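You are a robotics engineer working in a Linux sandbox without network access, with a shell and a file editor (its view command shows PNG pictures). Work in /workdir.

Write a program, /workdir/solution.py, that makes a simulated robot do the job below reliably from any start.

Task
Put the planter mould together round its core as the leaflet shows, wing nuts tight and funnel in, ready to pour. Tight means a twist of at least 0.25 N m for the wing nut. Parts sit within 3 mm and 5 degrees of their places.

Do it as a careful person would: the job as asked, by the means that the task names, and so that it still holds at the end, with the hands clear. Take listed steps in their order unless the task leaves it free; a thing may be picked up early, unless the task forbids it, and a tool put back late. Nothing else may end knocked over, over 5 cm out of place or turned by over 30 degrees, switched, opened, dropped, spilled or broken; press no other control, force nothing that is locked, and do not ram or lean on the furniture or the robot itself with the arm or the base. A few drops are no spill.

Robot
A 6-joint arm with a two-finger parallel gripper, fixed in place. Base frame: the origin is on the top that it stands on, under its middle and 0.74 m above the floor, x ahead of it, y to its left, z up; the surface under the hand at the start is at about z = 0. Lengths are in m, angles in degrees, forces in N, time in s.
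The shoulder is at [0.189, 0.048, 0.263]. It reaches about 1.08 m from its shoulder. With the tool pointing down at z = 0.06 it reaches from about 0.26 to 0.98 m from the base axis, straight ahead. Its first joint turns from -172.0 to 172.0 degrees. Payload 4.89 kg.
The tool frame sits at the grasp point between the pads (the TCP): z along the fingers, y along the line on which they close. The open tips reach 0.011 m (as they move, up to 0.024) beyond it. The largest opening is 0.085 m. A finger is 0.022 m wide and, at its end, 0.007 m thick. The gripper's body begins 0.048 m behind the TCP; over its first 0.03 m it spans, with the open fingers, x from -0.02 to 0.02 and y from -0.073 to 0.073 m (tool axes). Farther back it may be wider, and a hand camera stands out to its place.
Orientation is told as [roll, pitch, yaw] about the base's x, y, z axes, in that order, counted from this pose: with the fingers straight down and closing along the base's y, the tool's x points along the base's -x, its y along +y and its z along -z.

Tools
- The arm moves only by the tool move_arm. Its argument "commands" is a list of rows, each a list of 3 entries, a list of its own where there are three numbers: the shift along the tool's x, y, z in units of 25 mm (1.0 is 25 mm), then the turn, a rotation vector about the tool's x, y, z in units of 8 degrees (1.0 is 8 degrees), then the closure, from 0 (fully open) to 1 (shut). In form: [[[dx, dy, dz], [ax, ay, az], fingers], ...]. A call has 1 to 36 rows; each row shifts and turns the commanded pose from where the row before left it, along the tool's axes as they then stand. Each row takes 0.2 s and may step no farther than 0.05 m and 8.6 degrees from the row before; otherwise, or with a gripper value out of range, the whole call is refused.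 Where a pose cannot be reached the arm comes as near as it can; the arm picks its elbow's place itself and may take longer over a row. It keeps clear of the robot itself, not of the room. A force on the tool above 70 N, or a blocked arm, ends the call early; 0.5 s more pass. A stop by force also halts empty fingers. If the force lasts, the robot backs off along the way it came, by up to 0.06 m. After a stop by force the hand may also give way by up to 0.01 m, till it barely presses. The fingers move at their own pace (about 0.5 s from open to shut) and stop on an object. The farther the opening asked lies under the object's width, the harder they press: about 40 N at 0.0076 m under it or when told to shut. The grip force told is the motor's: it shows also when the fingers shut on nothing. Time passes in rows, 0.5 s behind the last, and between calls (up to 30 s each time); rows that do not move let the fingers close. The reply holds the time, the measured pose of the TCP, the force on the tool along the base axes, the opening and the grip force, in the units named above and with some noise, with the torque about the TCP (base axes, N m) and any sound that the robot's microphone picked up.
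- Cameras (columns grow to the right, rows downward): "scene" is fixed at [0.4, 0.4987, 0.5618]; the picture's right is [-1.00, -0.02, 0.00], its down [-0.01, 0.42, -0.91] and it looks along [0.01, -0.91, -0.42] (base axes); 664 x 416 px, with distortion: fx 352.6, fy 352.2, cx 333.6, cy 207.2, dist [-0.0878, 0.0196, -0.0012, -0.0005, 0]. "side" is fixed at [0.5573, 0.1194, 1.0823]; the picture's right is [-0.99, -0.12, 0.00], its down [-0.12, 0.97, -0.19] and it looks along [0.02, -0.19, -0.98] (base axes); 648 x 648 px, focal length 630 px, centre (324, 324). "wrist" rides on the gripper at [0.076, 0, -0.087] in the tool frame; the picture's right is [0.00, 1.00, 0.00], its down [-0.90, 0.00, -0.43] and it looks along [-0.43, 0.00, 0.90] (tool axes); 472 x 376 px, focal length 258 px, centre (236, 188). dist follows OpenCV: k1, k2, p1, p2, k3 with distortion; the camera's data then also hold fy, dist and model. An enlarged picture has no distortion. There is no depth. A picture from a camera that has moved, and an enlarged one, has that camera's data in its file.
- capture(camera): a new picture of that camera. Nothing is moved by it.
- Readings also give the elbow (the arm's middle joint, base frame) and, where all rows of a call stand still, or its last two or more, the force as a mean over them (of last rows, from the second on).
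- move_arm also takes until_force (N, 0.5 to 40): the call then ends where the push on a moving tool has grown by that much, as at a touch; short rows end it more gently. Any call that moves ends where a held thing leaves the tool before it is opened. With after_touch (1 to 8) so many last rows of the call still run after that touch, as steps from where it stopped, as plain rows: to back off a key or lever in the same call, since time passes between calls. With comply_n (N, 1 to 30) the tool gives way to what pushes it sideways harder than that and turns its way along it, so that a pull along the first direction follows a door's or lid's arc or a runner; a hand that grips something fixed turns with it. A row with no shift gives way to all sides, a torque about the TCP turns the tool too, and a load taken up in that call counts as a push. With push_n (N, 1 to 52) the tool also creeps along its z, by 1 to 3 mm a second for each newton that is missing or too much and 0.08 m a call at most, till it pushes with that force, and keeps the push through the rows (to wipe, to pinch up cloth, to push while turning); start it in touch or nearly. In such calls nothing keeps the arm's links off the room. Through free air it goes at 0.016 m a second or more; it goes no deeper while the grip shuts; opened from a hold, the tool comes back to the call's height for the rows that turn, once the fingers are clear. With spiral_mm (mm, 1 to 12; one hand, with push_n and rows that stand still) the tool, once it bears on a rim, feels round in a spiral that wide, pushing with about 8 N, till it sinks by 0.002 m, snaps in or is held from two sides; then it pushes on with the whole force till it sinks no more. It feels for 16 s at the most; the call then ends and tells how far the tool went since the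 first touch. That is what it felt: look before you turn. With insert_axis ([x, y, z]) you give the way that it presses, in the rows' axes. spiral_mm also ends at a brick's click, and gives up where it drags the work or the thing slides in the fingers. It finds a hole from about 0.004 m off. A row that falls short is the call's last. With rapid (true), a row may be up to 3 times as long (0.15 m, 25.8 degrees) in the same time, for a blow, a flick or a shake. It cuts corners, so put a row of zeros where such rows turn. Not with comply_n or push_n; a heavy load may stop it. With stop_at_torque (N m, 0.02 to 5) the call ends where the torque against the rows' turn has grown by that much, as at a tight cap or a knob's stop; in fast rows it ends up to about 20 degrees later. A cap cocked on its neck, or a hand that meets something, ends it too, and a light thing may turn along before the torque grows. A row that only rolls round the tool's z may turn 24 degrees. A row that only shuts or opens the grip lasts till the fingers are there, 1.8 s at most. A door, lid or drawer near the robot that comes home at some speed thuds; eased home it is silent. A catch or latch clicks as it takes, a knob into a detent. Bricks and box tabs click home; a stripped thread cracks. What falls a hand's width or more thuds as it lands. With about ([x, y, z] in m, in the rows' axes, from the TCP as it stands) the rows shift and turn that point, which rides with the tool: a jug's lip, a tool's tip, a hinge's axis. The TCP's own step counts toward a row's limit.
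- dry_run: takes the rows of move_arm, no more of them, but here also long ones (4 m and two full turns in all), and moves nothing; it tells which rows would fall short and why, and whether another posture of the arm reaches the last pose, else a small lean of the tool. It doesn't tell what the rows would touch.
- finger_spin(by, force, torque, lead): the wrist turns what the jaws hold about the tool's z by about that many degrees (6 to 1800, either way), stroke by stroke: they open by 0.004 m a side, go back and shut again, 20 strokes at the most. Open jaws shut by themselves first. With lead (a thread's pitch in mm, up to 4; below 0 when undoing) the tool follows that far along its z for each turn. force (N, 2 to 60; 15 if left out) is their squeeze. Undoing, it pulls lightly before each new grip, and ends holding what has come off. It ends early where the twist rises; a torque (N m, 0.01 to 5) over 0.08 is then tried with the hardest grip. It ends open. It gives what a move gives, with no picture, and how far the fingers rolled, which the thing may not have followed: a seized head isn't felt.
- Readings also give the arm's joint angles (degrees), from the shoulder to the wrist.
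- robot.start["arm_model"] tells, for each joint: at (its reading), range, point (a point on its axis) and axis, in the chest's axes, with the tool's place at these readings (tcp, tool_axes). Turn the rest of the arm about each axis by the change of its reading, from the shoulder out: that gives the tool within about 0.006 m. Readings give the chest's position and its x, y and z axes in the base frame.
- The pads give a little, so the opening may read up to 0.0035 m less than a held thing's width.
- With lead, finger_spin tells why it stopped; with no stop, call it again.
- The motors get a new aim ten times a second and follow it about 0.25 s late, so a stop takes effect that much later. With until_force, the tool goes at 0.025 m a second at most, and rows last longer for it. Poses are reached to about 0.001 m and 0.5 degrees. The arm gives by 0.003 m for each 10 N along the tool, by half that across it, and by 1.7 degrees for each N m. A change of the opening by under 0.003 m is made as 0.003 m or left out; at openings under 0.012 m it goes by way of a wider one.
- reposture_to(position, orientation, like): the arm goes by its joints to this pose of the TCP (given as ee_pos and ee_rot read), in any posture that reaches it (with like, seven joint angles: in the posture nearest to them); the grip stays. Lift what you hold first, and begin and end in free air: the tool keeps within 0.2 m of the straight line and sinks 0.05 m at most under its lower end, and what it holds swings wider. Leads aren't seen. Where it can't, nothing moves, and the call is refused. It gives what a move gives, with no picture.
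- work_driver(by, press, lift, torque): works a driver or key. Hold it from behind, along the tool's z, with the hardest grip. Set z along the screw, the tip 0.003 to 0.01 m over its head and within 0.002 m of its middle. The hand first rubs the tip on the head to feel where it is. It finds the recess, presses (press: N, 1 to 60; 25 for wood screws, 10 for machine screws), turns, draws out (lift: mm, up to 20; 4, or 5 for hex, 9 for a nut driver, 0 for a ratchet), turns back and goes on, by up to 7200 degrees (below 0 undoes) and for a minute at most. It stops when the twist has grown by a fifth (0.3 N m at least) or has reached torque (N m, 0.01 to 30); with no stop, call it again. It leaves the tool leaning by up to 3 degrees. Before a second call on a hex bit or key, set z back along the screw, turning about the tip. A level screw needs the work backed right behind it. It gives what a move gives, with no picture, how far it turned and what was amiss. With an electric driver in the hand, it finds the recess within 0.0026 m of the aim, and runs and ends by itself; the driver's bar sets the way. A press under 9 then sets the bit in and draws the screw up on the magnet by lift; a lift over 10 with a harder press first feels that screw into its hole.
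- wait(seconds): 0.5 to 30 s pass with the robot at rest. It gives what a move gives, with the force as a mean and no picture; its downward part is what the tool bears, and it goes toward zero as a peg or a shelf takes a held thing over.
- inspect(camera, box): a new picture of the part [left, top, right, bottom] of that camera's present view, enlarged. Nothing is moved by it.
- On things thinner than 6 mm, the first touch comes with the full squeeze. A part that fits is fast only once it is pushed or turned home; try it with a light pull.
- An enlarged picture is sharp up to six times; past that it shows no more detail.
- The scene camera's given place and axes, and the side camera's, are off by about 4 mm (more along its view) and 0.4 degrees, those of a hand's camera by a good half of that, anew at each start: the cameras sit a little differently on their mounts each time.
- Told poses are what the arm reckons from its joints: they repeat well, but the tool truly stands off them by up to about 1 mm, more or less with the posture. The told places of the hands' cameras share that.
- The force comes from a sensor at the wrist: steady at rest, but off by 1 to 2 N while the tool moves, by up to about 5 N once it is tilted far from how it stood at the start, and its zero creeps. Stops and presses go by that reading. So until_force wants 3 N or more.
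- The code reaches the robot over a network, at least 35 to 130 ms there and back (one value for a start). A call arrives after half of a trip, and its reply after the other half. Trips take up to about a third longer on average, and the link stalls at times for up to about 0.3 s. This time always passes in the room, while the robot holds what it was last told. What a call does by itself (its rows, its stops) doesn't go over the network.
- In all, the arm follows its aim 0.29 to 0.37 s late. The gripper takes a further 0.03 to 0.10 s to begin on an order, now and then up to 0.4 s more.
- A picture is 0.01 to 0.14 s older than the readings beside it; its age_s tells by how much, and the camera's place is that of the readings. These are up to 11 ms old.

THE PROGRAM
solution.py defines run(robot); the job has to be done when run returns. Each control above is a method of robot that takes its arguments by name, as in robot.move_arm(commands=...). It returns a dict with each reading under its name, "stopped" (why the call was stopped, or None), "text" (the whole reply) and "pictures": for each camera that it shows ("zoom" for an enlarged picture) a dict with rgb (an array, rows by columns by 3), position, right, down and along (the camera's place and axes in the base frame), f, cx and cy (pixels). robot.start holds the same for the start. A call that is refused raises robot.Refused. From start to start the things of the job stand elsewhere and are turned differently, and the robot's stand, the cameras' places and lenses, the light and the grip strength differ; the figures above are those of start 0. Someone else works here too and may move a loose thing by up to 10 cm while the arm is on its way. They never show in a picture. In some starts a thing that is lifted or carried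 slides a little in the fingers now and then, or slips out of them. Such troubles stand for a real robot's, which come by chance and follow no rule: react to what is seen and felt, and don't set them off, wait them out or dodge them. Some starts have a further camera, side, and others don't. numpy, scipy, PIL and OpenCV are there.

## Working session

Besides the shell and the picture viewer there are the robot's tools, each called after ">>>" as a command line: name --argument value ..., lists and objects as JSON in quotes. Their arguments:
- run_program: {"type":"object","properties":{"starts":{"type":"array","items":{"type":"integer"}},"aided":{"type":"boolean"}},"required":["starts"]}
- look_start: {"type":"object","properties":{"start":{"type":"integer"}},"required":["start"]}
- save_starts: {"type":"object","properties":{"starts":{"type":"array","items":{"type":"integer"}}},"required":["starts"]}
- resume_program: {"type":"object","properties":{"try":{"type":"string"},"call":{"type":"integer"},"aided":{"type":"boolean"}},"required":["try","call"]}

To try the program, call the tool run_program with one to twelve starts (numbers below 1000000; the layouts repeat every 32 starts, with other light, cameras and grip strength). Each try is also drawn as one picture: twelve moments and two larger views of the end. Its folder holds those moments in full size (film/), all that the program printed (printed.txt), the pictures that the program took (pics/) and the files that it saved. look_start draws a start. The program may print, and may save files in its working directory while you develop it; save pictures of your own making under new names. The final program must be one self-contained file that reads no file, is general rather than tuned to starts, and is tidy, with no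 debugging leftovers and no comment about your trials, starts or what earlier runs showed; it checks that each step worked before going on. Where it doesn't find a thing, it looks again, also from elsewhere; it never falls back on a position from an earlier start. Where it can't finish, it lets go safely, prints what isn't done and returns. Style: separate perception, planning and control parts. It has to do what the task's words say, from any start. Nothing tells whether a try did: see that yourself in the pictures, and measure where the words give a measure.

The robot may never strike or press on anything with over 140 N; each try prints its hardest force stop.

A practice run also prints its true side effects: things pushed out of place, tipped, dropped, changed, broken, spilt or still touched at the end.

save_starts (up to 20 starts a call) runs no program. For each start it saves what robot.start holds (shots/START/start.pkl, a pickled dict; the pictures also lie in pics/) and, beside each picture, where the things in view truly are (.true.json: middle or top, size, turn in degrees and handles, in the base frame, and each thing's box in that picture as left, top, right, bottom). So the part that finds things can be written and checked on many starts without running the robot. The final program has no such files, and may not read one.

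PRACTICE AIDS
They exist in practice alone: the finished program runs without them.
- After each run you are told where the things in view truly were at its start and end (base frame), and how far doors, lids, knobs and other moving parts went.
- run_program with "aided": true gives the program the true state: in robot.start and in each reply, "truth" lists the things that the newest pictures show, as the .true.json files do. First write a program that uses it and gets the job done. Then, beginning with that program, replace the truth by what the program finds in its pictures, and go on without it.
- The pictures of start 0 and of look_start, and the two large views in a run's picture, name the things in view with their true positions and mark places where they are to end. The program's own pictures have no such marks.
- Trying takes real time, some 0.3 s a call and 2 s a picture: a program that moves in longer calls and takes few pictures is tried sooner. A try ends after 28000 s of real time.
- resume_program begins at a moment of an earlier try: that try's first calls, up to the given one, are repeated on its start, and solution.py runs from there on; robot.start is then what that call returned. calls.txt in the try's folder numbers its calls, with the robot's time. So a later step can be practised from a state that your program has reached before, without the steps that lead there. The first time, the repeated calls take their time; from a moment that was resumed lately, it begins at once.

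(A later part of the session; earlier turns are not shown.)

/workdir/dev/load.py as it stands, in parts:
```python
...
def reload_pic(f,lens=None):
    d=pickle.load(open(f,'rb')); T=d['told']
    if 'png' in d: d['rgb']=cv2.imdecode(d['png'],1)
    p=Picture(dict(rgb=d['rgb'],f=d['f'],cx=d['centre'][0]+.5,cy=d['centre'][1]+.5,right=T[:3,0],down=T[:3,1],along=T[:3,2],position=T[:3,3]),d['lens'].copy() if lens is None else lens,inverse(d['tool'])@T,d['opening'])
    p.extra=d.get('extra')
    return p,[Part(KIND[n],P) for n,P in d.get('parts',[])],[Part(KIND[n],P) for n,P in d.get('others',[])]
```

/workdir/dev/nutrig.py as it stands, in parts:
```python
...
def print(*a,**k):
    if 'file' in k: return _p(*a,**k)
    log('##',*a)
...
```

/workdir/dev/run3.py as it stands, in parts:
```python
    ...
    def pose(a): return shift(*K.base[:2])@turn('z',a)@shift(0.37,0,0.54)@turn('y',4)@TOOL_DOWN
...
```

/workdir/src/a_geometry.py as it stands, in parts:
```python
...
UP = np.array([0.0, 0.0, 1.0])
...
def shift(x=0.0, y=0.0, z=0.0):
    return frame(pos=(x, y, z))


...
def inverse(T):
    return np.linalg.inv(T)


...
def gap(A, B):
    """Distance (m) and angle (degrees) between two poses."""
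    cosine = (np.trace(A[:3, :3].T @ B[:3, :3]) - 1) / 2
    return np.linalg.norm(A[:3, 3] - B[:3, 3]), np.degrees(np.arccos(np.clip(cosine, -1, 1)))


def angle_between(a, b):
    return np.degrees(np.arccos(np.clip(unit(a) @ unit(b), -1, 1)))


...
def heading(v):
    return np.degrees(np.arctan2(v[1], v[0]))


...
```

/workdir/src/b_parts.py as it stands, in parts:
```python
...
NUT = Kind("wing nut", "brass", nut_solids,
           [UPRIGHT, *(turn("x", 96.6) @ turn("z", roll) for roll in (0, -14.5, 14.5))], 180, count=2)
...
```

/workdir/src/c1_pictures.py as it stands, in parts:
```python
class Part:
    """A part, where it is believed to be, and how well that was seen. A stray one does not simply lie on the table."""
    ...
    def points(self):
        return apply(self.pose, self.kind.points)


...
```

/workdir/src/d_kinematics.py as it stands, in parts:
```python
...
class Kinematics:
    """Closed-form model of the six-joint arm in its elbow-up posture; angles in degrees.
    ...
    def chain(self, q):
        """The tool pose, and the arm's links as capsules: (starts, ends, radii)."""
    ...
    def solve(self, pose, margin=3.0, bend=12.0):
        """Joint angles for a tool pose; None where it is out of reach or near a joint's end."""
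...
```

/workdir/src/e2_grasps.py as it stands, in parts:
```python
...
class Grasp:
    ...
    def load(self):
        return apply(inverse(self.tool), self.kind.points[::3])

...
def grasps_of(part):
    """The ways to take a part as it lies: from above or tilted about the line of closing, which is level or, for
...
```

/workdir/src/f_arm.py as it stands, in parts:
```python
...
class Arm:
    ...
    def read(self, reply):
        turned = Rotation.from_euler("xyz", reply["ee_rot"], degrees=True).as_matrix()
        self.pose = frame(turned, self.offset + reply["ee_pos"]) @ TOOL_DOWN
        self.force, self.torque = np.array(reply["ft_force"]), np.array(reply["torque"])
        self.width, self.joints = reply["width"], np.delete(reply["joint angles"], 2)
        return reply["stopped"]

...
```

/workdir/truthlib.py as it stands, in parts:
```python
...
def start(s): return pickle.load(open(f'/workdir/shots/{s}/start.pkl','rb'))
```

```bash
cd /workdir && grep -n "TEXT" runs/048_start1172/log.txt | cut -c1-600; ls runs/048_start1172 | head -30; ls runs/048_start1172/film; cat dev/logger.py; cat dev/load.py; sed -n 570,600p runs/048_start1172/log.txt | cut -c1-200
```

```text
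525: 572  1012  125    TEXT stops so far: 1, the hardest at 123 N / stopped in row 20: the force on the tool passed its limit at 123 N (the readings are from after the stop); the commanded pose is now the measured one q [-59.  43.  94.  58.  34.  -2.] want [ 574. -224.  152.]
calls.txt
film
film.png
log.txt
o001_survey.jpg
o001_survey.pkl
o002_survey.jpg
o002_survey.pkl
o003_survey.jpg
o003_survey.pkl
o004_survey.jpg
o004_survey.pkl
o005_rec.jpg
o005_rec.pkl
o006_locate_mould.jpg
o006_locate_mould.pkl
o007_rec.jpg
o007_rec.pkl
o008_rec.jpg
o008_rec.pkl
o009_rec.jpg
o009_rec.pkl
o010_rec.jpg
o010_rec.pkl
o011_rec.jpg
o011_rec.pkl
o012_rec.jpg
o012_rec.pkl
o013_rec.jpg
o013_rec.pkl
00_0s.png
01_52s.png
02_93s.png
03_154s.png
04_217s.png
05_338s.png
06_464s.png
07_670s.png
08_783s.png
09_966s.png
10_1128s.png
11_1332s.png
import pickle,time,traceback,sys,resource
from PIL import Image
np.set_printoptions(precision=2,suppress=True,linewidth=200)
LOG=open('log.txt','w'); N=[0]; T0=time.process_time(); SIM=[0.0]; CALLS=[0]
def log(*a): print('%4d %5.0f %4.0f'%(CALLS[0],SIM[0],time.process_time()-T0),*a,file=LOG,flush=True)
_print=print
def print(*a,**k):
    if 'file' in k: return _print(*a,**k)
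    _print(*a); log('##',*a)
def dpose(A,B): return np.r_[(B[:3,3]-A[:3,3])*1e3,np.degrees(rotation_vector(B@inverse(A)))]
def where(p):
    r=min(range(len(p.kind.rests)),key=lambda r:angle_between(p.pose[2,:3],p.kind.rests[r][2,:3]))
    return '%s@%.0f,%.0f,%.0f y%.0f r%d'%(p.kind.name[:4],*(p.centre*1e3),heading(p.pose[:3,0]),r)
def snap(name,pic,parts,others=(),extra=None):
    im=pic.rgb.copy()
    try:
        if parts:
            P,n=visible_edges(pic,parts,others)
            if len(P):
                u=pic.pixels(P); d=pic.distance_to_edge(u,n)
                for (x,y),e in zip(np.rint(u).astype(int),d): im[y,x:x+2]=(0,255,0) if e<1.6 else (255,0,255)
    except Exception as x: log('snap',repr(x))
    N[0]+=1; Image.fromarray(im).save('o%03d_%s.jpg'%(N[0],name),quality=88)
    pickle.dump(dict(png=cv2.imencode('.png',pic.rgb)[1],f=pic.f,centre=pic.centre,told=pic.told,tool=pic.tool,opening=pic.opening,lens=pic.lens.copy(),parts=[(p.kind.name,p.pose) for p in parts],others=[(p.kind.name,p.pose) for p in others],extra=extra),open('o%03d_%s.pkl'%(N[0],name),'wb'))
    return 'o%03d'%N[0]
FITS=[]
_Fit=Fit
class Fit(_Fit):
    def __init__(s,*a,**k):
        _Fit.__init__(s,*a,**k); FITS.append(s); del FITS[:-8]
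        if 'lens_spread' in k:
            log('calib %.2f'%s.score,dpose(s.parts[0].pose,s.poses[0]),s.lens_change*1e3)
_locate=locate
def locate(parts,picture,spread,others,about=None):
    FITS.clear(); before=[p.pose for p in parts]; ok=_locate(parts,picture,spread,others,about); who=sys._getframe(1).f_code.co_name.strip('_').replace('look_at_','')
    A=FITS[0].about
    log('  fit',snap(who,picture,parts,others,dict(before=before,spread=spread,about=about)),who,parts[0].kind.name[:4],'/'.join('%.2f'%f.score for f in FITS),'' if ok else 'FAIL',dpose(A,parts[0].pose@inverse(before[0])@A).round(1))
    return ok
_recognise=recognise
def recognise(picture,blob,hidden,others,kinds):
    p=_recognise(picture,blob,hidden,others,kinds); g=p.grade if p else 0
    c=picture.ground(np.argwhere(blob).mean(0)[::-1],0)
    log('  rec',snap('rec',picture,[p] if p else [],others,dict(blob=np.packbits(blob),hidden=np.packbits(hidden))) if g>0.25 or SAVEALL else '-','%.2f'%g,where(p) if p else 'none at %s'%(None if c is None else (c[:2]*1e3).round()),'like %.2f'%(likeness(picture,p,hidden) or 0) if p else '')
    return p
SAVEALL=False
_stray=recognise_stray
def recognise_stray(witnesses,kind,known,middle):
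    p=_stray(witnesses,kind,known,middle)
    log('  STRAY',[snap('stray',w.picture,[p],known,dict(middle=middle,kind=kind.name)) for w in witnesses][0],len(witnesses),'%.2f'%p.grade,where(p),'tilt %.0f'%angle_between(p.pose[:3,2],UP),'middle',(middle*1e3).round())
    return p
def wrapm(cls,name,before=None,after=None):
    f=getattr(cls,name)
    def g(s,*a,**k):
        if before: before(s,*a,**k)
        r=f(s,*a,**k)
        if after: after(s,r,*a,**k)
        return r
    setattr(cls,name,g)
def _read(s,r,reply):
    SIM[0]=reply['time_s']; s.text=reply['text']
wrapm(Arm,'read',after=_read)
def _follow(s,r,poses,**k):
    snd=[l for l in s.text.split('\n') if 'sound' in l.lower() or 'heard' in l or 'microphone' in l]
    if r or k or snd or len(poses)==1 or len(poses)==3: log('   mv',len(poses),k or '','z%.1f'%(s.pose[2,3]*1e3),'off',dpose(s.aim,s.pose).round(1),'F',s.force.round(1),'Tz %.2f'%s.torque[2],'w%.1f'%(s.width*1e3),'q6 %.0f'%s.joints[5],'STOP '+r[:60] if r else '',*snd)
    if (r or s._miss(s.aim)>2) and not any(x in (r or '') for x in ('left the tool','torque grew','force on the tool changed')): log('   TEXT',' / '.join(l for l in s.text.split('\n') if not l.startswith(('time','ee_','ft_','torque','width','grip_','joint','chest','elbow')))[:400],'q',s.joints.round(),'want',(poses[-1][:3,3]*1e3).round()); pickle.dump(dict(poses=poses,pose=s.pose,joints=s.joints),open('stop%03d.pkl'%CALLS[0],'wb'))
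wrapm(Arm,'follow',after=_follow)
def _obs(s,pic,*a,**k):
    log(' observed',snap('wide',pic,s.things(),(),dict(foreign=np.packbits(s.floor.foreign),bare=np.packbits(s.floor.bare))),'eye',(pic.eye*1e3).round(),'lost' if s.plate_lost else '','foreign',s.floor.occupied.sum(),'|',', '.join(where(p) for p in s.loose))
wrapm(World,'observe',after=_obs)
wrapm(World,'place_leaflet',after=lambda s,r,pics: log('leaflet',where(s.leaflet) if s.leaflet else None,'wall %.1f %.3f'%(heading(s.wall[0]),s.wall[1]),[snap('survey',p,s.things()) for p in pics] if not s.plate else ''))
wrapm(Scout,'go_to_see',after=lambda s,r,t,d,**k: log(' see',(t*1e3).round(),d,r,'tilt %.0f'%angle_between(s.arm.pose[:3,2],-UP)))
wrapm(Scout,'sweep',before=lambda s,d,done,everywhere=False,kind=None: None if done() else log('sweep',d,everywhere))
wrapm(Scout,'stray_at',before=lambda s,k,p,but=None: log(' stray_at',k.name,(p*1e3).round(),'second look' if but else ''))
wrapm(Eyes,'align',after=lambda s,r,*a: log('align',s.arm.offset*1e3,s.mount[:3,3]*1e3))
wrapm(Job,'advance',before=lambda s,seat: log('== ADVANCE',seat.kind.name,'rss',resource.getrusage(resource.RUSAGE_SELF).ru_maxrss//1024))
LAST=[None]
wrapm(Planner,'__init__',before=lambda s,sp,part,*a: LAST.__setitem__(0,part))
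def _plan(s,r):
    if r is None:
        log(' plan NONE',s.effort); pickle.dump(dict(cloud=s.space.cloud,wall=s.space.wall,pose=s.start.pose,kind=LAST[0].kind.name,stray=LAST[0].stray,goals=[(g.pose,g.entry,g.tilt) for g in s.goals],spots=[t.pose[:2,3] for t in s.stages[::12][:3]]),open('plan%03d.pkl'%N[0],'wb'))
    else: log(' plan width %.0f slant %.0f tilt %.0f>%.0f'%(r[0].pinch.width*1e3,r[0].slant,*(angle_between((x.pose@r[0].tool)[:3,2],-UP) for x in (s.start,r[1]))),'final' if r[1].grasps is None else 'stage '+where(Part(r[0].kind,r[1].pose)),'effort',s.effort)
wrapm(Planner,'first_transfer',after=_plan)
def _route(s,r,a,b):
    if r is None:
        log(' NO ROUTE',(a[:3,3]*1e3).round(),(b[:3,3]*1e3).round(),getattr(s,'ends',None) and [round(e[1]*1e3,1) for e in s.ends]); pickle.dump(dict(cloud=s.space.cloud,wall=s.space.wall,a=a,b=b,opening=s.opening,load=s.load),open('route%03d.pkl'%CALLS[0],'wb'))
wrapm(Router,'route',after=_route)
wrapm(Hand,'shove',before=lambda s,p,a,b: log(' SHOVE',where(p),((b-a)[:3,3]*1e3).round()))
wrapm(Hand,'_lower',after=lambda s,r,seat,goal,h,e,f: log('  lowered',f,dpose(goal,s.part.pose).round(1)))
def _nutlook(s,r,seat):
    f=max(FITS[-6:],key=lambda f:f.score); log('  nut',snap('nut',f.pictures[0],[Part(NUT,f.poses[0])],s.world.things()),sorted(round(f.score,2) for f in FITS[-6:])[::-2].__repr__().replace('np.float64',''),dpose(seat.pose,r@turn('z',-heading(r[:3,0]))).round(1))
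wrapm(NutDriver,'_look',after=_nutlook)
wrapm(NutDriver,'_pull_tight',after=lambda s,r,idle: log('  TIGHT',r,'%.2f'%(s.arm.torque[2]-idle)))
class Counting:
    def __init__(s,r): s.r=r; s.start=r.start; s.Refused=r.Refused
    def __getattr__(s,n):
        def f(**k):
            CALLS[0]+=1; return getattr(s.r,n)(**k)
        return f
_run=run
def run(robot):
    try: _run(Counting(robot))
    except Exception:
        log(traceback.format_exc()); _print('CRASH',traceback.format_exc()[-300:])
    log('end','rss',resource.getrusage(resource.RUSAGE_SELF).ru_maxrss//1024)
import glob as _g
for _f in sorted(_g.glob('/workdir/src/*.py')): exec(compile(open(_f).read(),_f,'exec'))
exec(open('/workdir/dev/common.py').read())
np.set_printoptions(precision=2,suppress=True,linewidth=170)
def overlay(pic,parts,others=(),hand=False):
    im=pic.rgb.copy()
    if parts:
        P,n=visible_edges(pic,parts,others); u=pic.pixels(P); d=pic.distance_to_edge(u,n)
        for (x,y),e in zip(np.rint(u).astype(int),d): im[y:y+2,x:x+2]=(0,255,0) if e<1.6 else (255,0,255)
    if hand:
        m=pic.hand_mask.astype(np.uint8); im[(m-cv2.erode(m,np.ones((3,3))))>0]=(255,255,0)
    return im
def dpose(A,B):
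    return np.r_[(B[:3,3]-A[:3,3])*1e3,np.degrees(rotation_vector(B@inverse(A)))]
KIND={k.name:k for k in KINDS+[LEAFLET]}
def reload_pic(f,lens=None):
    d=pickle.load(open(f,'rb')); T=d['told']
    if 'png' in d: d['rgb']=cv2.imdecode(d['png'],1)
    p=Picture(dict(rgb=d['rgb'],f=d['f'],cx=d['centre'][0]+.5,cy=d['centre'][1]+.5,right=T[:3,0],down=T[:3,1],along=T[:3,2],position=T[:3,3]),d['lens'].copy() if lens is None else lens,inverse(d['tool'])@T,d['opening'])
    p.extra=d.get('extra')
    return p,[Part(KIND[n],P) for n,P in d.get('parts',[])],[Part(KIND[n],P) for n,P in d.get('others',[])]
 627  1126  146   fit o192 locate_mould plat 0.77/0.73  [-0.3 -1.1 -0.1  0.   0.   0. ]
 628  1128  146    mv 1  z153.0 off [-0.9 -0.2 -0.4 -0.3  0.4  0.4] F [1.4 0.3 2.6] Tz 0.12 w42.5 q6 12 
 629  1129  146    mv 1  z152.0 off [-0.6 -0.2 -0.9 -0.2  0.1  0.1] F [1.6 0.1 3.2] Tz 0.14 w42.5 q6 12 
 630  1130  146    mv 1  z153.0 off [-0.3  0.1 -0.3 -0.5  0.2  0.3] F [1.5 0.  3. ] Tz 0.12 w42.5 q6 12 
 631  1132  146    mv 6 {'until_force': 8} z140.9 off [-0.5  0.4 -0.5 -0.6  0.2  0.4] F [1.8 1.5 4.6] Tz 0.09 w42.5 q6 12 
 631  1132  146   lowered 8 [-0.2  0.3  1.2 -0.1  0.   0.1]
 632  1133  146    mv 1  z140.4 off [-0.4 -0.6 -1.  -0.2 -0.2  0.4] F [0.8 0.  2.9] Tz 0.04 w56.5 q6 12 
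 636  1141  147   fit o193 locate_mould plat 0.84/0.86  [0.9 0.2 0.5 0.  0.  0.1]
 637  1141  147   nut o194 [(0.8), (0.38), (0.34)] [-0.5  0.3  0.7  0.6  0.4  0. ]
 638  1143  147    mv 1  z188.2 off [-0.9 -0.2 -1.3 -0.4 -0.1  0.1] F [ 0.5 -0.8  1.4] Tz 0.00 w53.3 q6 -14 
 639  1145  147    mv 8 {'until_force': 8} z149.3 off [-1.  -0.8 -1.1  0.   0.   0.1] F [ 0.5 -0.8  1.4] Tz 0.00 w53.3 q6 -14 
 640  1146  147    mv 1  z149.3 off [-0.3 -0.7 -0.8  0.   0.   0.1] F [ 0.4 -0.2  1.1] Tz 0.00 w53.3 q6 -14 
 642  1149  147    mv 1  z149.3 off [-0.2 -0.9 -0.8 -0.1  0.2  0.1] F [ 0.7 -1.5  1.3] Tz -0.01 w18.7 q6 -44 
 643  1150  147    mv 1  z149.2 off [-0.2 -0.9  0.6 -0.1  0.2  0.2] F [ 0.2 -1.4  3.8] Tz -0.01 w18.7 q6 -44 
 644  1154  147    mv 12 {'stop_at_torque': 0.15} z148.2 off [-2.4 -2.1 -0.4 -0.4  0.4  0. ] F [-5.1 -4.   3.9] Tz 0.04 w18.7 q6 90 
 645  1155  147    mv 1  z148.2 off [-2.4 -2.1 -0.4 -0.4  0.4 -0.1] F [ 0.7 -0.5  0.9] Tz -0.01 w53.6 q6 90 
 646  1156  147    mv 1  z149.2 off [-0.6 -0.5 -0.9 -0.5  0.4 -0.1] F [ 0.6 -0.2  1.1] Tz -0.02 w53.6 q6 90 
 648  1160  147    mv 1  z149.1 off [-0.8 -0.1 -1.  -0.4  0.4  0.3] F [-1.7  1.1  1.4] Tz -0.01 w18.7 q6 -90 
 649  1161  147    mv 1  z149.0 off [-0.8  0.   0.4 -0.4  0.4  0.3] F [-0.7  0.2  3.5] Tz 0.00 w18.7 q6 -90 
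 650  1165  147    mv 16 {'stop_at_torque': 0.15} z147.8 off [-1.5 -1.2 -0.8 -0.4  0.4 -0.1] F [-2.  -2.3  1.6] Tz 0.05 w18.7 q6 90 
 651  1167  147    mv 1  z147.9 off [-0.8 -0.6 -0.7 -0.4  0.4 -0.2] F [ 0.5 -0.5  1. ] Tz 0.00 w53.6 q6 90 
 652  1168  147    mv 1  z148.9 off [-0.4 -0.2 -1.2 -0.4  0.4 -0.1] F [ 0.5 -0.9  1.1] Tz 0.00 w53.6 q6 90 
 654  1172  147    mv 1  z148.8 off [-0.9 -0.4 -1.3 -0.4  0.   0.2] F [0.  0.1 1.3] Tz 0.00 w18.7 q6 -90 
 655  1173  147    mv 1  z148.8 off [-0.9 -0.4  0.2 -0.4  0.   0.2] F [-0.2  0.1  3.5] Tz 0.00 w18.7 q6 -90 
 656  1177  147    mv 16 {'stop_at_torque': 0.15} z148.1 off [-1.1 -0.3 -0.5 -0.3  0.2  0. ] F [ 0.6 -1.   1.3] Tz 0.04 w18.7 q6 90 
 657  1178  147    mv 1  z148.1 off [-1.  -0.3 -0.5 -0.3  0.2  0. ] F [ 0.7 -0.9  1.4] Tz -0.01 w53.6 q6 90 
 658  1179  147    mv 1  z148.9 off [-0.9 -0.4 -1.2 -0.3  0.2  0. ] F [ 0.9 -0.7  1.5] Tz -0.02 w53.6 q6 90 
 660  1183  147    mv 1  z149.0 off [-0.9 -0.3 -1.1 -0.4  0.2  0.2] F [-0.8 -0.1  2.1] Tz -0.01 w18.7 q6 -90 
 661  1184  147    mv 1  z149.0 off [-0.9 -0.3  0.4 -0.4  0.2  0.2] F [-0.6  0.   4.1] Tz -0.01 w18.7 q6 -90 
 662  1188  147    mv 15 {'stop_at_torque': 0.15} z148.5 off [-1.  -0.4 -0.1 -0.1  0.2  0.1] F [-0.1  0.   4.3] Tz 0.04 w18.7 q6 90 
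 663  1189  147    mv 1  z147.3 off [-1.  -0.6 -1.3 -0.1  0.2  0. ] F [ 0.7 -0.5  1.4] Tz 0.00 w53.6 q6 90 
```

```bash
cd /workdir && cat src/b_parts.py src/e3_seats.py; cat src/a_geometry.py | head -120
```

```text
# ======================================================================================
# The parts of the mould and the hand (dimensions in mm, origins at the bottom)
# ======================================================================================

def plate_solids(steps):
    rings = [((110, 75), 0), ((110, 75), 20), ((51.1, 51.1), 20), ((50.9, 50.9), 17)]
    body = sweep(np.array([[(x, y, z) for x, y in rectangle(*half)] for half, z in rings]) * MM, False)
    stud = [(0, 20), (8, 20), (8, 107.2), (4, 107.2), (4, 130), (3, 132.7), (0, 132.7)]
    return [body] + [lathe(stud, steps // 2, at=(x, 0)) for x in (-80, 80)]


def foot_solids(steps):
    rib = sweep(np.array([[(x, -3, 8), (x, 3, 8), (x, 0, 11)] for x in (26, 47)]) * MM, False)
    return [slab(rectangle(50, 50), 0, 7.9),
            lathe([(46.8, 8), (49.9, 8), (49.9, 12), (48.3, 12), (46.8, 10.4)], steps),
            lathe([(0, 8), (27.2, 8), (27.2, 20.5), (25.6, 22), (0, 22)], 8),
            lathe([(0, 22), (5, 22), (5, 31.5), (3.5, 33), (0, 33)], steps // 2)] + [
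        moved(rib, turn("z", angle)) for angle in (0, 90, 180, 270)]


def core_solids(steps):
    return [lathe([(0, 0), (19, 0), (16.2, 37), (13.5, 40), (6, 40), (6, 59), (5, 60), (0, 60)], steps)]


def side_solids(steps):
    """A quarter of the wall; the mould's axis lies SIDE_RADIUS behind its origin."""
    sections = []
    for share, end in [(-1, True)] + [(s, False) for s in np.linspace(-1, 1, steps // 4 + 1)] + [(1, True)]:
        corners = []
        for radius, z in [(27.6, 0), (46, 0), (46, 48), (42, 48), (42, 64), (40, 66), (27.6, 66)]:
            angle = share * (np.pi / 4 - (0.2 if end else 3.4) / radius)
            if radius < 30:
                radius *= np.cos(np.pi / 8) / np.cos(abs(angle) - np.pi / 8)
            corners.append((radius * np.cos(angle) - SIDE_RADIUS, radius * np.sin(angle), max(z, 3.2 * end)))
        sections.append(corners)
    return [sweep(np.array(sections) * MM, False)]


def collar_solids(steps):
    return [lathe([(44.1, 0), (48, 0), (48, 34), (44.1, 34), (42.6, 32.5), (42.6, 1.5)], steps)]


def bar_solids(steps):
    def with_hole(x, radius, left, right):
        angle = np.arange(steps // 2) * 4 * np.pi / steps
        way = np.stack([np.cos(angle), np.sin(angle)], axis=1)
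        border = way / np.abs(way).max(axis=1, keepdims=True)
        border = np.stack([np.interp(border[:, 0], [-1, 1], [left, right]), 16.85 * border[:, 1]], axis=1)
        hole, mouth = way * radius + (x, 0), way * (radius + 1.5) + (x, 0)
        rings = [(border, 0), (border, 13.85), (mouth, 13.85), (hole, 12.4), (hole, 1.5), (mouth, 0)]
        return np.stack([np.c_[ring, np.full(len(ring), z)] for ring, z in rings], axis=1) * MM

    thirds = [(-80, 4.5, -97.85, -40), (0, 7.7, -40, 40), (80, 4.5, 40, 97.85)]
    solids = [sweep(with_hole(*third), True) for third in thirds]
    vertices = np.vstack([v for v, _ in solids])
    faces = np.vstack([f + k * len(solids[0][0]) for k, (_, f) in enumerate(solids)])
    seam = np.all(np.isclose(np.abs(vertices[faces][..., 0]), 40 * MM), axis=1) & (np.ptp(vertices[faces][..., 0], axis=1) < MM)
    return [(vertices, faces[~seam])]


def nut_solids(steps):
    outline = [(7, 2.4), (20.2, 7.2), (21, 9), (21, 19.6), (19.9, 21.8), (16.7, 23), (11.9, 21.9), (7, 11)]
    wing = moved(slab(outline, -1.9, 1.9), turn("x", 90))
    hub = lathe([(5.3, 0), (9.5, 0), (8.1, 13), (4.7, 13), (4.1, 1.2)], steps // 2)
    return [hub, wing, moved(wing, turn("z", 180))]


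def funnel_solids(steps):
    return [lathe([(4.7, 0), (6.3, 0), (7.3, 1), (7.3, 13.5), (10.7, 13.5), (26, 36), (26, 48), (24, 48), (24, 36.7),
                   (4.7, 13.7)], steps)]


def leaflet_solids(_):
    return [sweep(np.array([[(x, 0, 0), (x, 153.5, 265), (x, 193, 0)] for x in (-210, 210)]) * MM, False)]


def surface_points(mesh, spacing):
    """Points that cover a mesh, about one in each cube of the given size."""
    points = []
    for a, b, c in mesh.triangles:
        u, v = (np.linspace(0, 1, int(1.5 * np.linalg.norm(edge) / spacing) + 2) for edge in (b - a, c - b))
        points.append((a + u[:, None, None] * (b - a + v[None, :, None] * (c - b))).reshape(-1, 3))
    points = np.vstack([mesh.vertices] + points)
    return points[np.unique(np.floor(points / spacing), axis=0, return_index=True)[1]]


class Kind:
    """A kind of part: its shape, its colour, the ways it can lie (upright first), its symmetry and how many there are."""

    def __init__(self, name, colour, solids, tilts, period, reversible=False, count=1):
        self.name, self.colour, self.period, self.reversible, self.count = name, colour, period, reversible, count
        self.mesh, self.rough = Mesh(solids(64)), Mesh(solids(16))
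        self.centre = (self.mesh.vertices.min(axis=0) + self.mesh.vertices.max(axis=0)) / 2
        self.radius = np.linalg.norm(self.mesh.vertices - self.centre, axis=1).max()
        self.points = surface_points(Mesh(solids(32)), np.interp(self.radius, [0.1, 0.14, 0.27], [3, 6, 8]) * MM)
        self.rests = [self.grounded(shift(*-apply(tilt, self.centre)) @ tilt) for tilt in tilts]

    @cached_property
    def bulk(self):
        """Points spread through the part's material."""
        points = np.random.default_rng(0).uniform(self.mesh.vertices.min(axis=0), self.mesh.vertices.max(axis=0), (900, 3))
        return points[self.rough.encloses(points)][:100]

    def grounded(self, pose):
        """The pose raised or lowered till the part just touches the table."""
        return shift(z=-apply(pose, self.mesh.vertices)[:, 2].min()) @ pose

    def lying(self, rest, x, y, yaw):
        return shift(x, y) @ turn("z", yaw) @ self.rests[rest]

    def right_way_up(self, pose):
        flipped = self.reversible and pose[2, 2] < 0
        return pose @ shift(z=2 * self.centre[2]) @ INVERTED if flipped else pose

    def alike(self, pose, other, degrees=20):
        """Whether the part has nearly the same attitude in two poses."""
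        if self.period == 0:
            return angle_between(pose[:3, 2], other[:3, 2]) < degrees
        return any(gap(pose, other @ turn("z", yaw))[1] < degrees for yaw in range(0, 360, self.period))

    def span(self, rest):
        """After how many degrees of yaw the part looks the same again as it lies; 0 if it always does."""
        return self.period if abs(self.rests[rest][2, 2]) > 0.999 else 360


SIDE_RADIUS = 33.0
UPRIGHT, INVERTED = np.eye(4), turn("x", 180)
PLATE = Kind("plate", "grey", plate_solids, [UPRIGHT], 180)
FOOT = Kind("foot piece", "blue", foot_solids, [UPRIGHT], 90)
CORE = Kind("core", "grey", core_solids, [UPRIGHT, turn("x", 94.3)], 0)
SIDE = Kind("side piece", "teal", side_solids,
            [UPRIGHT, turn("y", -90), *(turn("y", 90) @ turn("z", roll) for roll in (-11.2, 11.2)), INVERTED], 360, count=4)
COLLAR = Kind("collar", "orange", collar_solids, [UPRIGHT, turn("x", 90)], 0, reversible=True)
BAR = Kind("clamp bar", "wood", bar_solids, [UPRIGHT, turn("x", 90)], 180, reversible=True)
NUT = Kind("wing nut", "brass", nut_solids,
           [UPRIGHT, *(turn("x", 96.6) @ turn("z", roll) for roll in (0, -14.5, 14.5))], 180, count=2)
FUNNEL = Kind("funnel", "yellow", funnel_solids, [UPRIGHT, turn("x", 62.6), INVERTED, turn("x", 90)], 0)
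KINDS = [PLATE, FOOT, CORE, SIDE, COLLAR, BAR, NUT, FUNNEL]
LEAFLET = Kind("leaflet", "grey", leaflet_solids, [UPRIGHT], 360)
PLINTH = Mesh([slab([(152, 133), (-115, 133), (-115, -217), (152, -217)], 66, 103)])

FULL_OPENING, PAD_HALF = 0.0853, 0.011


def finger_reach(opening):
    """How far the finger tips stand beyond the TCP at an opening."""
    return np.sqrt(0.0572 ** 2 - (opening / 2 - 0.0053) ** 2) - 0.0325


@lru_cache(maxsize=64)
def hand_boxes(opening):
    """The hand as boxes in the tool frame: (lowest corners, highest corners). The first two are the fingers."""
    y, tip = opening / 2 / MM, finger_reach(opening) / MM
    paired = [((-11, y, tip - 38), (11, y + 7.2, tip)),
              ((-14, y + 6, tip - 38), (14, y + 14, tip - 30)),
              ((-20, y + 1, tip - 56), (20, y + 31, tip - 38)),
              ((-20, 0, -94), (20, 62 + 0.27 * y, tip - 56))]
    boxes = []
    for (x0, y0, z0), (x1, y1, z1) in paired:
        boxes += [((x0, y0, z0), (x1, y1, z1)), ((x0, -y1, z0), (x1, -y0, z1))]
    boxes += [((-20, -35, -90), (20, 35, -48)), ((-38, -38, -135), (38, 38, -84)), ((-57, -19, -114), (-35, 19, -72)),
              ((38, -7, -125), (70, 7, -96)), ((64, -16, -114), (97, 16, -74))]
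    return np.array(boxes).transpose(1, 0, 2) * MM


def box_corners(low, high):
    pick = np.array(list(itertools.product((0, 1), repeat=3)))
    return low[:, None] + pick * (high - low)[:, None]


# ======================================================================================
# Planning: the leaflet's steps, places to look from and places to set a part down
# ======================================================================================

class Seat:
    """A part's place in the plate's frame (mm), and the height above which the part is clear of the mould."""

    def __init__(self, kind, x, height, entry, yaw=0):
        self.kind, self.entry = kind, (entry - height) * MM
        self.pose = turn("z", yaw) @ shift(x * MM, 0, height * MM)

    def goals(self, plate):
        """All poses in which the part fills this seat."""
        step, tilt = (15, 110) if self.kind is NUT else (self.kind.period or 15, 65)
        return [Stop(plate.pose @ self.pose @ turn("z", yaw), self.entry, tilt) for yaw in range(0, 360, step)]


def leaflet_steps():
    return [Seat(FOOT, 0, 17, 20),
            Seat(CORE, 0, 39, 50),
            *(Seat(SIDE, SIDE_RADIUS, 25, 99, yaw) for yaw in (45, 135, 225, 315)),
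            Seat(COLLAR, 0, 73, 99),
            Seat(BAR, 0, 107.2, 133),
            *(Seat(NUT, x, 128.2, 133) for x in (-80, 80)),
            Seat(FUNNEL, 0, 107.6, 121)]


def outlook(base, azimuth):
    """A high pose from which the camera sees a wide sector of the table."""
    return shift(*base[:2]) @ turn("z", azimuth) @ shift(0.38, 0, 0.54) @ turn("y", 4) @ TOOL_DOWN


def viewpoints(space, mount, target, distance, now, rolls=range(-165, 180, 30), used=(), size=0.09):
    """Free tool poses that show a target of some size beside the fingers; best are those that are upright, near by and not used yet."""
    kinematics, found = space.kinematics, []
    for roll, lean, aside in itertools.product(rolls, (0, -20, 20, -35, 35), (0, -20, 20)):
        tool = turn("z", heading(target - kinematics.base)) @ turn("y", lean) @ turn("x", aside) @ turn("z", roll) @ TOOL_DOWN
        camera = tool @ mount
        sight = unit(camera[:3, 2] - 0.2 * camera[:3, 1])
        place = target - camera[:3, 3] - distance * sight
        tool = shift(*place[:2], max(place[2], 0.15)) @ tool
        joints = kinematics.solve(tool, margin=6.0)
        if joints is not None:
            line = target - np.linspace(size, distance - 0.05, 12)[:, None] * sight
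            cost = angle_between(sight, -UP) + 0.5 * np.hypot(lean, aside) + 0.06 * np.abs(joints - now).sum()
            cost += 40 * sum(angle_between(eye - target, -sight) < 16 for eye in used)
            cost += 100 * np.clip(2 - space.tree.query(line)[0].min() / 0.012, 0, 1)
            cost += 100 * (distance_to_links(line, *(column[:5] for column in kinematics.chain(joints)[1])) < 0.02)
            found.append((cost, tool, joints))
    for _, tool, joints in sorted(found, key=lambda entry: entry[0]):
        if min(space.room(joints, FULL_OPENING)) > 0.02:
            yield tool


def shove_of(space, part, floor, fixed, spots, attempt):
    """The two ends of a stroke with which the shut fingers push a hemmed-in part toward an open spot; or None.

    The part may brush loose things if it has to, but not run into the fixed ones, given as clouds of points.
    From one attempt to the next the stroke passes through its middle or, to turn it, aside of that.
    It runs higher where the fingers find no room low down.
    """
    points, table, middle_of_table, strokes = part.points, floor.inside(0.02), floor.inside(0.05), []
    clouds = space.cloud, np.vstack([PLINTH_POINTS, PLINTH_EDGES, *fixed])
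    anything, immovable = (cKDTree(cloud[cloud[:, 2] > points[:, 2].min() + 0.011]) for cloud in clouds)
    footprints = cKDTree(anything.data[:, :2])

    def runs_into(things, step):
        before, after = (np.sum(things.query(moved_to, distance_upper_bound=3 * MM)[0] < 1) for moved_to in (points, points + step))
        return after > 2 * before

    def off_part(pose):
        return distances_to_hand(apply(inverse(pose), points), 0).min()

    def is_free(pose):
        return all(space.admits(shift(z=lift) @ pose, 0, 2.5 * MM) for lift in (0, 0.025, 0.05))

    @lru_cache(maxsize=None)
    def starts(height, aside, way):
        track = shift(*part.centre[:2], height) @ turn("z", way) @ shift(y=aside)
        x, y, z = apply(inverse(track), points).T
        behind = track @ shift(np.min(x, initial=0, where=(np.abs(y) < 0.015) & (z > -6 * MM)) - 0.017)
        poses = [behind @ turn("z", yaw) @ turn("y", lean) @ TOOL_DOWN @ shift(z=-finger_reach(0))
                 for lean in (0, 20, -20, 35, -35) for yaw in range(0, 360, 30)]
        return [pose for pose in poses if off_part(pose) > 2 * MM and is_free(pose)]

    heights = part.centre[2] + 2 * MM, points[:, 2].max() - 3 * MM, points[:, 2].max() + 2 * MM
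    asides = part.kind.radius * np.roll((0, 0.45, -0.45), -attempt)
    for way in directions(24, full=360):
        brushing = 0.0
        for length in itertools.takewhile(lambda length: not runs_into(immovable, length * way), 0.01 * np.arange(1, 8)):
            goal, brushing = part.centre + length * way, brushing + 0.015 * runs_into(anything, length * way)
            astray = min((np.linalg.norm(goal[:2] - spot) for spot in spots), default=0)
            merit = min(footprints.query(goal[:2])[0], 0.12) + 0.5 * length - 0.4 * astray - brushing
            if floor.at(table, goal[None]):
                merit += 0.15 * floor.at(middle_of_table, goal[None])[0]
                strokes += [(merit - 0.05 * i - 0.02 * j, height, aside, heading(way), length)
                            for i, height in enumerate(heights) for j, aside in enumerate(asides)]
    for _, height, aside, way, length in sorted(strokes, reverse=True):
        for start in starts(height, aside, way):
            poses = straight(start, shift(*(length + 0.009) * turn("z", way)[:3, 0]) @ start, 0.012)
            if any(off_part(shift(z=1.5 * MM) @ pose) == 0 for pose in poses) and all(map(is_free, poses)):
                return start, poses[-1]
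    return None


def free_spots(floor, space, part, used):
    """A few places on the table to set a part down: far from everything, and open to the hand from many sides."""
    free = floor.inside(0.06) & ~widened(~floor.bare & ~floor.near(part.centre, part.kind.radius + 0.015), 0.02 / floor.CELL)
    spots, base, (normal, offset) = floor.cells[::8, ::8][free[::8, ::8]], space.kinematics.base, space.wall
    spots = spots[np.abs(np.linalg.norm((spots - base)[:, :2], axis=1) - 0.55) < 0.2]
    room = np.minimum(cKDTree(space.cloud[:, :2]).query(spots[:, :2])[0], offset - spots @ normal)
    rated, chosen = [], []
    for spot, free_round in zip(spots, room):
        above = shift(*spot[:2], 0.07) @ turn("z", heading(spot - base))
        if free_round > max(0.055, part.kind.radius + 0.02) and space.admits(above @ TOOL_DOWN, 0.05, 0.015):
            sides = sum(space.admits(above @ turn(axis, lean) @ TOOL_DOWN, 0.05, 0.015) for axis in "xy" for lean in (-45, 45))
            rated.append((min(free_round, 0.14) + 0.02 * sides - 0.08 * np.linalg.norm(spot - part.centre), spot[:2]))
    for _, spot in sorted(rated, key=lambda entry: -entry[0]):
        if all(np.linalg.norm(spot - other) > 0.1 for other in chosen + used):
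            chosen.append(spot)
    return chosen[:4]
"""Puts the planter mould together: foot piece, core, four side pieces, collar, clamp bar, two wing nuts, funnel.

Perception fits models of the parts to the hand camera's pictures. Planning chooses grasps, regrasps and free routes.
Control carries these out by sight and touch, checks each step, and after a mishap looks again and tries anew.
Poses are 4 x 4 matrices in the base frame; lengths are in m and angles in degrees unless a comment says otherwise.
"""

import itertools
from functools import cached_property, lru_cache

import cv2
import numpy as np
from scipy.ndimage import uniform_filter
from scipy.sparse.csgraph import dijkstra
from scipy.spatial import cKDTree
from scipy.spatial.transform import Rotation

MM = 1e-3
UP = np.array([0.0, 0.0, 1.0])


# ======================================================================================
# Geometry: rigid transforms and triangle meshes
# ======================================================================================

def unit(v):
    return v / np.maximum(np.linalg.norm(v, axis=-1, keepdims=True), 1e-12)


def cross(a, b):
    return np.array([a[1] * b[2] - a[2] * b[1], a[2] * b[0] - a[0] * b[2], a[0] * b[1] - a[1] * b[0]])


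def frame(rot=None, pos=(0.0, 0.0, 0.0)):
    T = np.eye(4)
    if rot is not None:
        T[:3, :3] = rot
    T[:3, 3] = pos
    return T


def shift(x=0.0, y=0.0, z=0.0):
    return frame(pos=(x, y, z))


def turn(axis, degrees):
    c, s = np.cos(np.radians(degrees)), np.sin(np.radians(degrees))
    i, j = {"x": (1, 2), "y": (2, 0), "z": (0, 1)}[axis]
    T = np.eye(4)
    T[i, i], T[i, j], T[j, i], T[j, j] = c, -s, s, c
    return T


def twist(x):
    """The transform with shift x[:3] and rotation vector x[3:6]."""
    return frame(cv2.Rodrigues(np.asarray(x[3:6], float))[0], x[:3])


def inverse(T):
    return np.linalg.inv(T)


def apply(T, points):
    return points @ T[:3, :3].T + T[:3, 3]


def nudged(T, x):
    """T shifted by x[:3] and turned by x[3:6] about its own origin, in the outer axes."""
    return frame(twist(x)[:3, :3] @ T[:3, :3], T[:3, 3] + x[:3])


def rotation_vector(rot):
    return Rotation.from_matrix(rot[:3, :3]).as_rotvec()


def gap(A, B):
    """Distance (m) and angle (degrees) between two poses."""
    cosine = (np.trace(A[:3, :3].T @ B[:3, :3]) - 1) / 2
    return np.linalg.norm(A[:3, 3] - B[:3, 3]), np.degrees(np.arccos(np.clip(cosine, -1, 1)))


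def angle_between(a, b):
    return np.degrees(np.arccos(np.clip(unit(a) @ unit(b), -1, 1)))


def swung(T, a, b):
    """T turned about its own origin by the least turn that takes direction a to direction b."""
    return nudged(T, np.r_[0, 0, 0, unit(cross(a, b)) * np.radians(angle_between(a, b))])


def heading(v):
    return np.degrees(np.arctan2(v[1], v[0]))


def wrap(degrees, period=360.0):
    return (degrees + period / 2) % period - period / 2


def distinct(poses, distance, degrees, most):
    """The first few poses that lie some way or some angle apart."""
    chosen = []
    for pose in poses:
        if len(chosen) < most and all(max(np.divide(gap(pose, other), (distance, degrees))) > 1 for other in chosen):
            chosen.append(pose)
    return chosen


def straight(start, end, step=0.03, degrees=7.0):
    """Evenly spaced poses along the straight way from start (left out) to end."""
    distance, angle = gap(start, end)
    count = max(1, int(np.ceil(max(distance / step, angle / degrees))))
    x = np.r_[end[:3, 3] - start[:3, 3], rotation_vector(end @ inverse(start))]
    return [nudged(start, x * k / count) for k in range(1, count + 1)]


class Mesh:
    """Closed triangle surfaces, with the edges that can show in a picture."""

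    def __init__(self, solids):
        vertices, faces, count = [], [], 0
```

```bash
cd /workdir && cat > t_123.py <<'E'
exec(open('dev/load.py').read())
d=pickle.load(open('runs/048_start1172/stop572.pkl','rb'))
import glob
st=pickle.load(open(sorted(glob.glob('shots/0/start.pkl'))[0],'rb'))
kin=Kinematics(st)
print('joints',d['joints'])
print('pose',d['pose'][:3,3]*1e3)
for i,p in enumerate(d['poses']):
    q=kin.solve(p,-5,0)
    T,(s,e,r)=kin.chain(q)
    print(i+1,(p[:3,3]*1e3).round(),'tilt %.0f'%angle_between(p[:3,2],-UP),q.round(), 'lowest link',((np.minimum(s[:,2],e[:,2])-r)[4:]*1e3).round())
p,parts,others=reload_pic('runs/048_start1172/o184_held.pkl')
for x in parts+others: print(x.kind.name,(x.centre*1e3).round(),heading(x.pose[:3,0]).round())
E
ls shots | head -3; python3 t_123.py; cat runs/048_start1172/calls.txt | sed -n 566,576p
```

```text
0
1
10
joints [-59.1  42.8  93.7  58.   34.   -2.4]
pose [ 576.49 -211.88  165.  ]
1 [ 687. -350.  285.] tilt 3 [-40.  33.  70. 101.  89.  76.] lowest link [481. 485. 481. 353.]
2 [ 680. -345.  274.] tilt 6 [-41.  33.  71. 100.  87.  73.] lowest link [473. 477. 469. 341.]
3 [ 673. -338.  261.] tilt 9 [-42.  34.  72.  98.  85.  70.] lowest link [463. 467. 454. 328.]
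4 [ 665. -330.  248.] tilt 13 [-42.  34.  72.  96.  83.  67.] lowest link [452. 456. 438. 313.]
5 [ 655. -321.  234.] tilt 17 [-43.  35.  73.  94.  80.  63.] lowest link [440. 444. 419. 297.]
6 [ 644. -309.  219.] tilt 22 [-44.  35.  75.  91.  77.  59.] lowest link [425. 429. 397. 279.]
7 [ 632. -296.  205.] tilt 28 [-46.  36.  76.  89.  74.  54.] lowest link [408. 412. 372. 260.]
8 [ 620. -281.  192.] tilt 35 [-47.  37.  78.  85.  70.  48.] lowest link [390. 394. 345. 240.]
9 [ 609. -266.  181.] tilt 42 [-48.  38.  79.  82.  66.  42.] lowest link [370. 374. 316. 221.]
10 [ 599. -252.  173.] tilt 49 [-50.  39.  81.  78.  62.  36.] lowest link [349. 353. 287. 203.]
11 [ 590. -238.  168.] tilt 56 [-51.  40.  83.  74.  57.  29.] lowest link [329. 333. 258. 187.]
12 [ 584. -227.  165.] tilt 63 [-53.  41.  84.  71.  53.  22.] lowest link [308. 312. 230. 173.]
13 [ 580. -219.  163.] tilt 69 [-54.  42.  86.  67.  49.  16.] lowest link [289. 293. 205. 160.]
14 [ 577. -214.  163.] tilt 74 [-56.  43.  88.  63.  45.  10.] lowest link [271. 275. 183. 149.]
15 [ 576. -212.  162.] tilt 79 [-57.  43.  89.  60.  41.   4.] lowest link [254. 258. 163. 140.]
16 [ 575. -212.  161.] tilt 83 [-58.  44.  91.  57.  37.  -1.] lowest link [240. 244. 146. 132.]
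17 [ 575. -213.  160.] tilt 86 [-59.  45.  92.  55.  34.  -5.] lowest link [228. 232. 133. 125.]
18 [ 575. -215.  159.] tilt 88 [-60.  45.  93.  53.  32.  -9.] lowest link [218. 222. 122. 119.]
19 [ 575. -217.  157.] tilt 90 [-61.  46.  94.  51.  30. -12.] lowest link [209. 213. 113. 114.]
20 [ 575. -219.  156.] tilt 91 [-62.  46.  95.  49.  28. -15.] lowest link [202. 206. 106. 108.]
21 [ 575. -221.  154.] tilt 92 [-62.  47.  95.  48.  26. -17.] lowest link [196. 200. 100. 101.]
22 [ 574. -224.  152.] tilt 93 [-63.  47.  96.  47.  25. -20.] lowest link [190. 194.  95.  96.]
wing nut [ 583. -212.  150.] 114.0
leaflet [789.  10. 132.] -48.0
funnel [ 375. -179.   23.] 0.0
plate [ 555. -286.   65.] 69.0
foot piece [ 555. -286.   32.] 69.0
core [ 555. -286.   68.] -6.0
side piece [ 542. -256.   57.] 114.0
side piece [ 526. -300.   57.] -156.0
side piece [ 569. -316.   57.] -66.0
side piece [ 585. -273.   57.] 24.0
collar [ 555. -286.   89.] -36.0
clamp bar [ 555. -286.  113.] 69.0
wing nut [ 527. -361.  131.] 113.0
566 999.1 s move_arm
567 1000.1 s move_arm
568 1001.3 s move_arm
569 1002.3 s move_arm
570 1003.9 s move_arm
571 1007.4 s move_arm
572 1011.8 s move_arm
573 1012.8 s move_arm
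574 1017.7 s move_arm
575 1020.5 s move_arm
576 1023.8 s move_arm
```

View /workdir/runs/048_start1172/film.png

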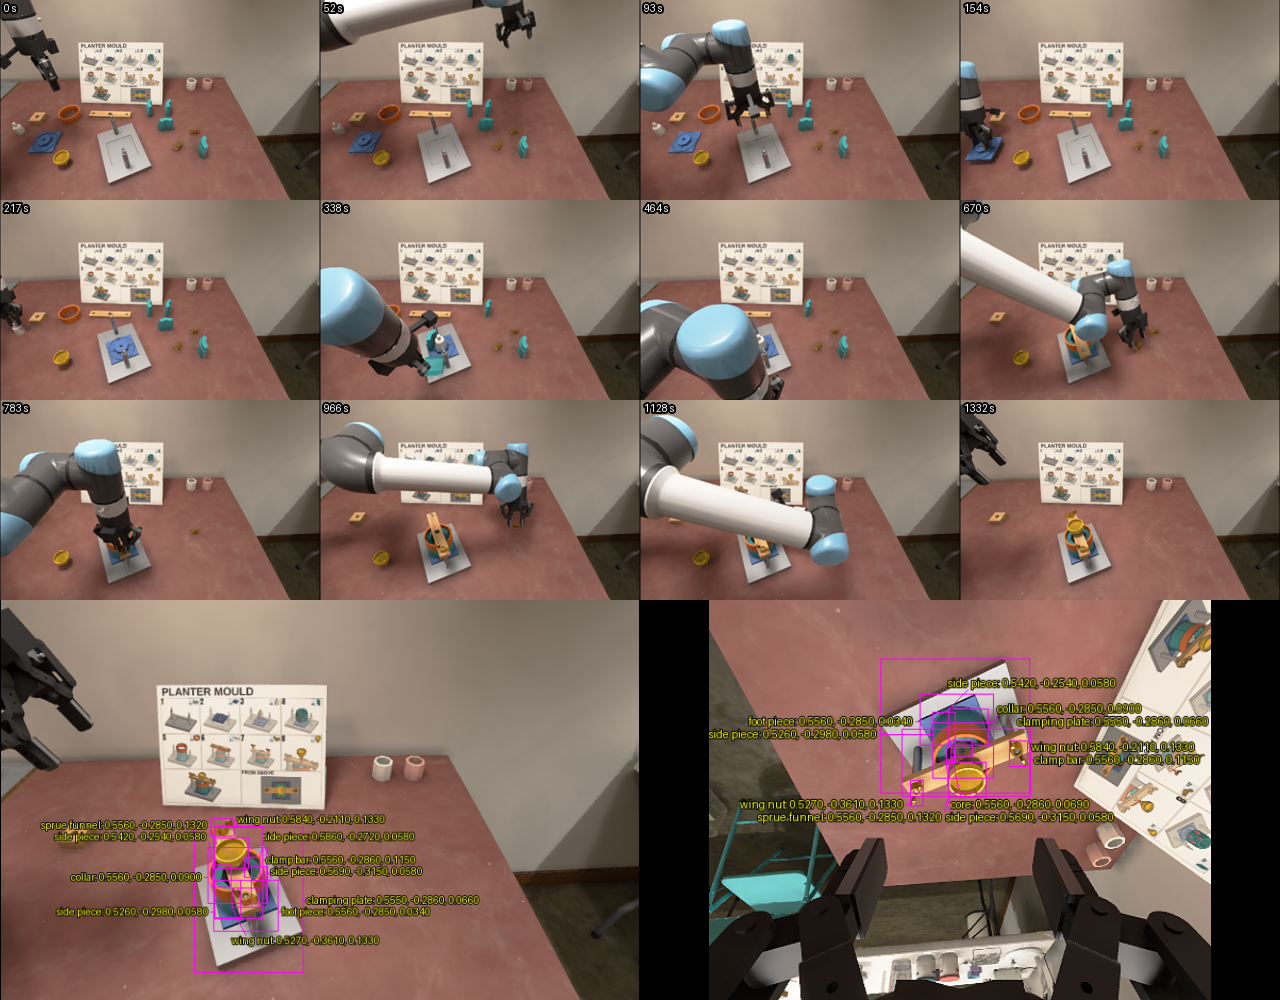

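```bash
cd /workdir && cat > t_123.py <<'E'
exec(open('dev/load.py').read())
for f in ('o164','o171','o178','o183','o190'):
    p,parts,others=reload_pic('runs/048_start1172/%s_pick.pkl'%f)
    part=parts[0]; before=p.extra['before'][0]
    planned=inverse(before)@p.tool@shift(z=0.055)
    gs=grasps_of(part); g0=min(grasps_of(Part(NUT,before)),key=lambda g:gap(g.tool,planned)[1]+1e3*gap(g.tool,planned)[0])
    g=min((o for o in gs if o.pinch is g0.pinch),key=lambda o:gap(o.tool,g0.tool)[1])
    print(f,'planned slant %.0f'%g0.slant,'re-chosen %.0f'%g.slant,'gap',gap(g.tool,g0.tool),'lowest %.1f -> %.1f'%(Part(NUT,before).points[:,2].min()*1e3,part.points[:,2].min()*1e3))
E
python3 t_123.py; ls dev; grep -c "" dev/*.py; cat runs/057_start1200/printed.txt | head -20
```

```text
o164 planned slant 77 re-chosen 84 gap (np.float64(0.002738300756369927), np.float64(7.965664357326555)) lowest -0.7 -> -1.9
o171 planned slant 71 re-chosen 74 gap (np.float64(0.00148499943782169), np.float64(3.623126750542467)) lowest -1.7 -> -1.6
o178 planned slant 62 re-chosen 93 gap (np.float64(0.006456915480707016), np.float64(31.874617838369954)) lowest -0.8 -> -2.2
o183 planned slant 56 re-chosen 75 gap (np.float64(0.006807429644225376), np.float64(19.815025581211888)) lowest -0.3 -> -1.6
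o190 planned slant 83 re-chosen 85 gap (np.float64(0.0017842404200282146), np.float64(2.602532872669721)) lowest -0.7 -> -2.0
_state.py
collect.py
common.py
dropper.py
exp1.py
exp_level.py
flipper.py
load.py
logger.py
mk_nut.py
nutrig.py
probe_base.py
probe_dry.py
probe_dry2.py
repo_test.py
run1.py
run2.py
run3.py
shapefit.py
shapes0.py
spiral_test.py
t_rec.py
truthworld.py
dev/_state.py:2
dev/collect.py:19
dev/common.py:54
dev/dropper.py:37
dev/exp1.py:80
dev/exp_level.py:27
dev/flipper.py:27
dev/load.py:21
dev/logger.py:104
dev/mk_nut.py:3
dev/nutrig.py:66
dev/probe_base.py:60
dev/probe_dry.py:19
dev/probe_dry2.py:24
dev/repo_test.py:12
dev/run1.py:7
dev/run2.py:11
dev/run3.py:36
dev/shapefit.py:80
dev/shapes0.py:47
dev/spiral_test.py:12
dev/t_rec.py:33
dev/truthworld.py:50
joints [-93. -62.  85.  23.  90. -93.] 0.13401038999999998 0.10005318 0.24199858
(-94, -45, 100) [-124.  -65.   93.   28.   89. -123.] [0.142 1.393] None 4.7 []
(-80, -62, 85) [-40. -61.  88.  27.  91. -50.] [0.102 3.389] the arm was blocked (forearm on something outside); the commanded pose is now the measured one 8.0 ['the forearm leant on something, up to 190 N', 'hardest press of base, trunk or arm so far: 189 N']
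(-80, -45, 100) [-110.  -66.   92.   26.   90. -123.] [0.16  0.245] None 9.7 ['the forearm leant on something, up to 34 N', 'hardest press of base, trunk or arm so far: 189 N']
(-80, -62, 85) [-80. -62.  85.  23.  90. -92.] [0.001 0.245] None 12.2 ['hardest press of base, trunk or arm so far: 189 N']
(-70, -62, 85) [-70. -62.  85.  23.  90. -92.] [0.001 0.173] None 13.5 ['hardest press of base, trunk or arm so far: 189 N']
(-70, -45, 100) [-20. -44.  99.  54.  91. -41.] [0.149 2.109] the arm was blocked (forearm on something outside); the commanded pose is now the measured one 15.4 ['the forearm leant on something, up to 279 N', 'hardest press of base, trunk or arm so far: 272 N']
(-70, -62, 85) [-12. -40.  98.  58.  91. -32.] [0.125 2.181] the arm was blocked; the commanded pose is now the measured one 18.6 ['the forearm leant on something, up to 176 N', 'hardest press of base, trunk or arm so far: 272 N']
rows (-70, -45, 100) [-70. -45. 100.  55.  90. -92.] None
rows (-70, -62, 85) [-27. -48.  92.  44.  91. -48.] stopped in row 8: the arm was blocked; the commanded pose is now the measured one
rows (-70, -45, 100) [-70. -45. 100.  55.  90. -93.] None
```

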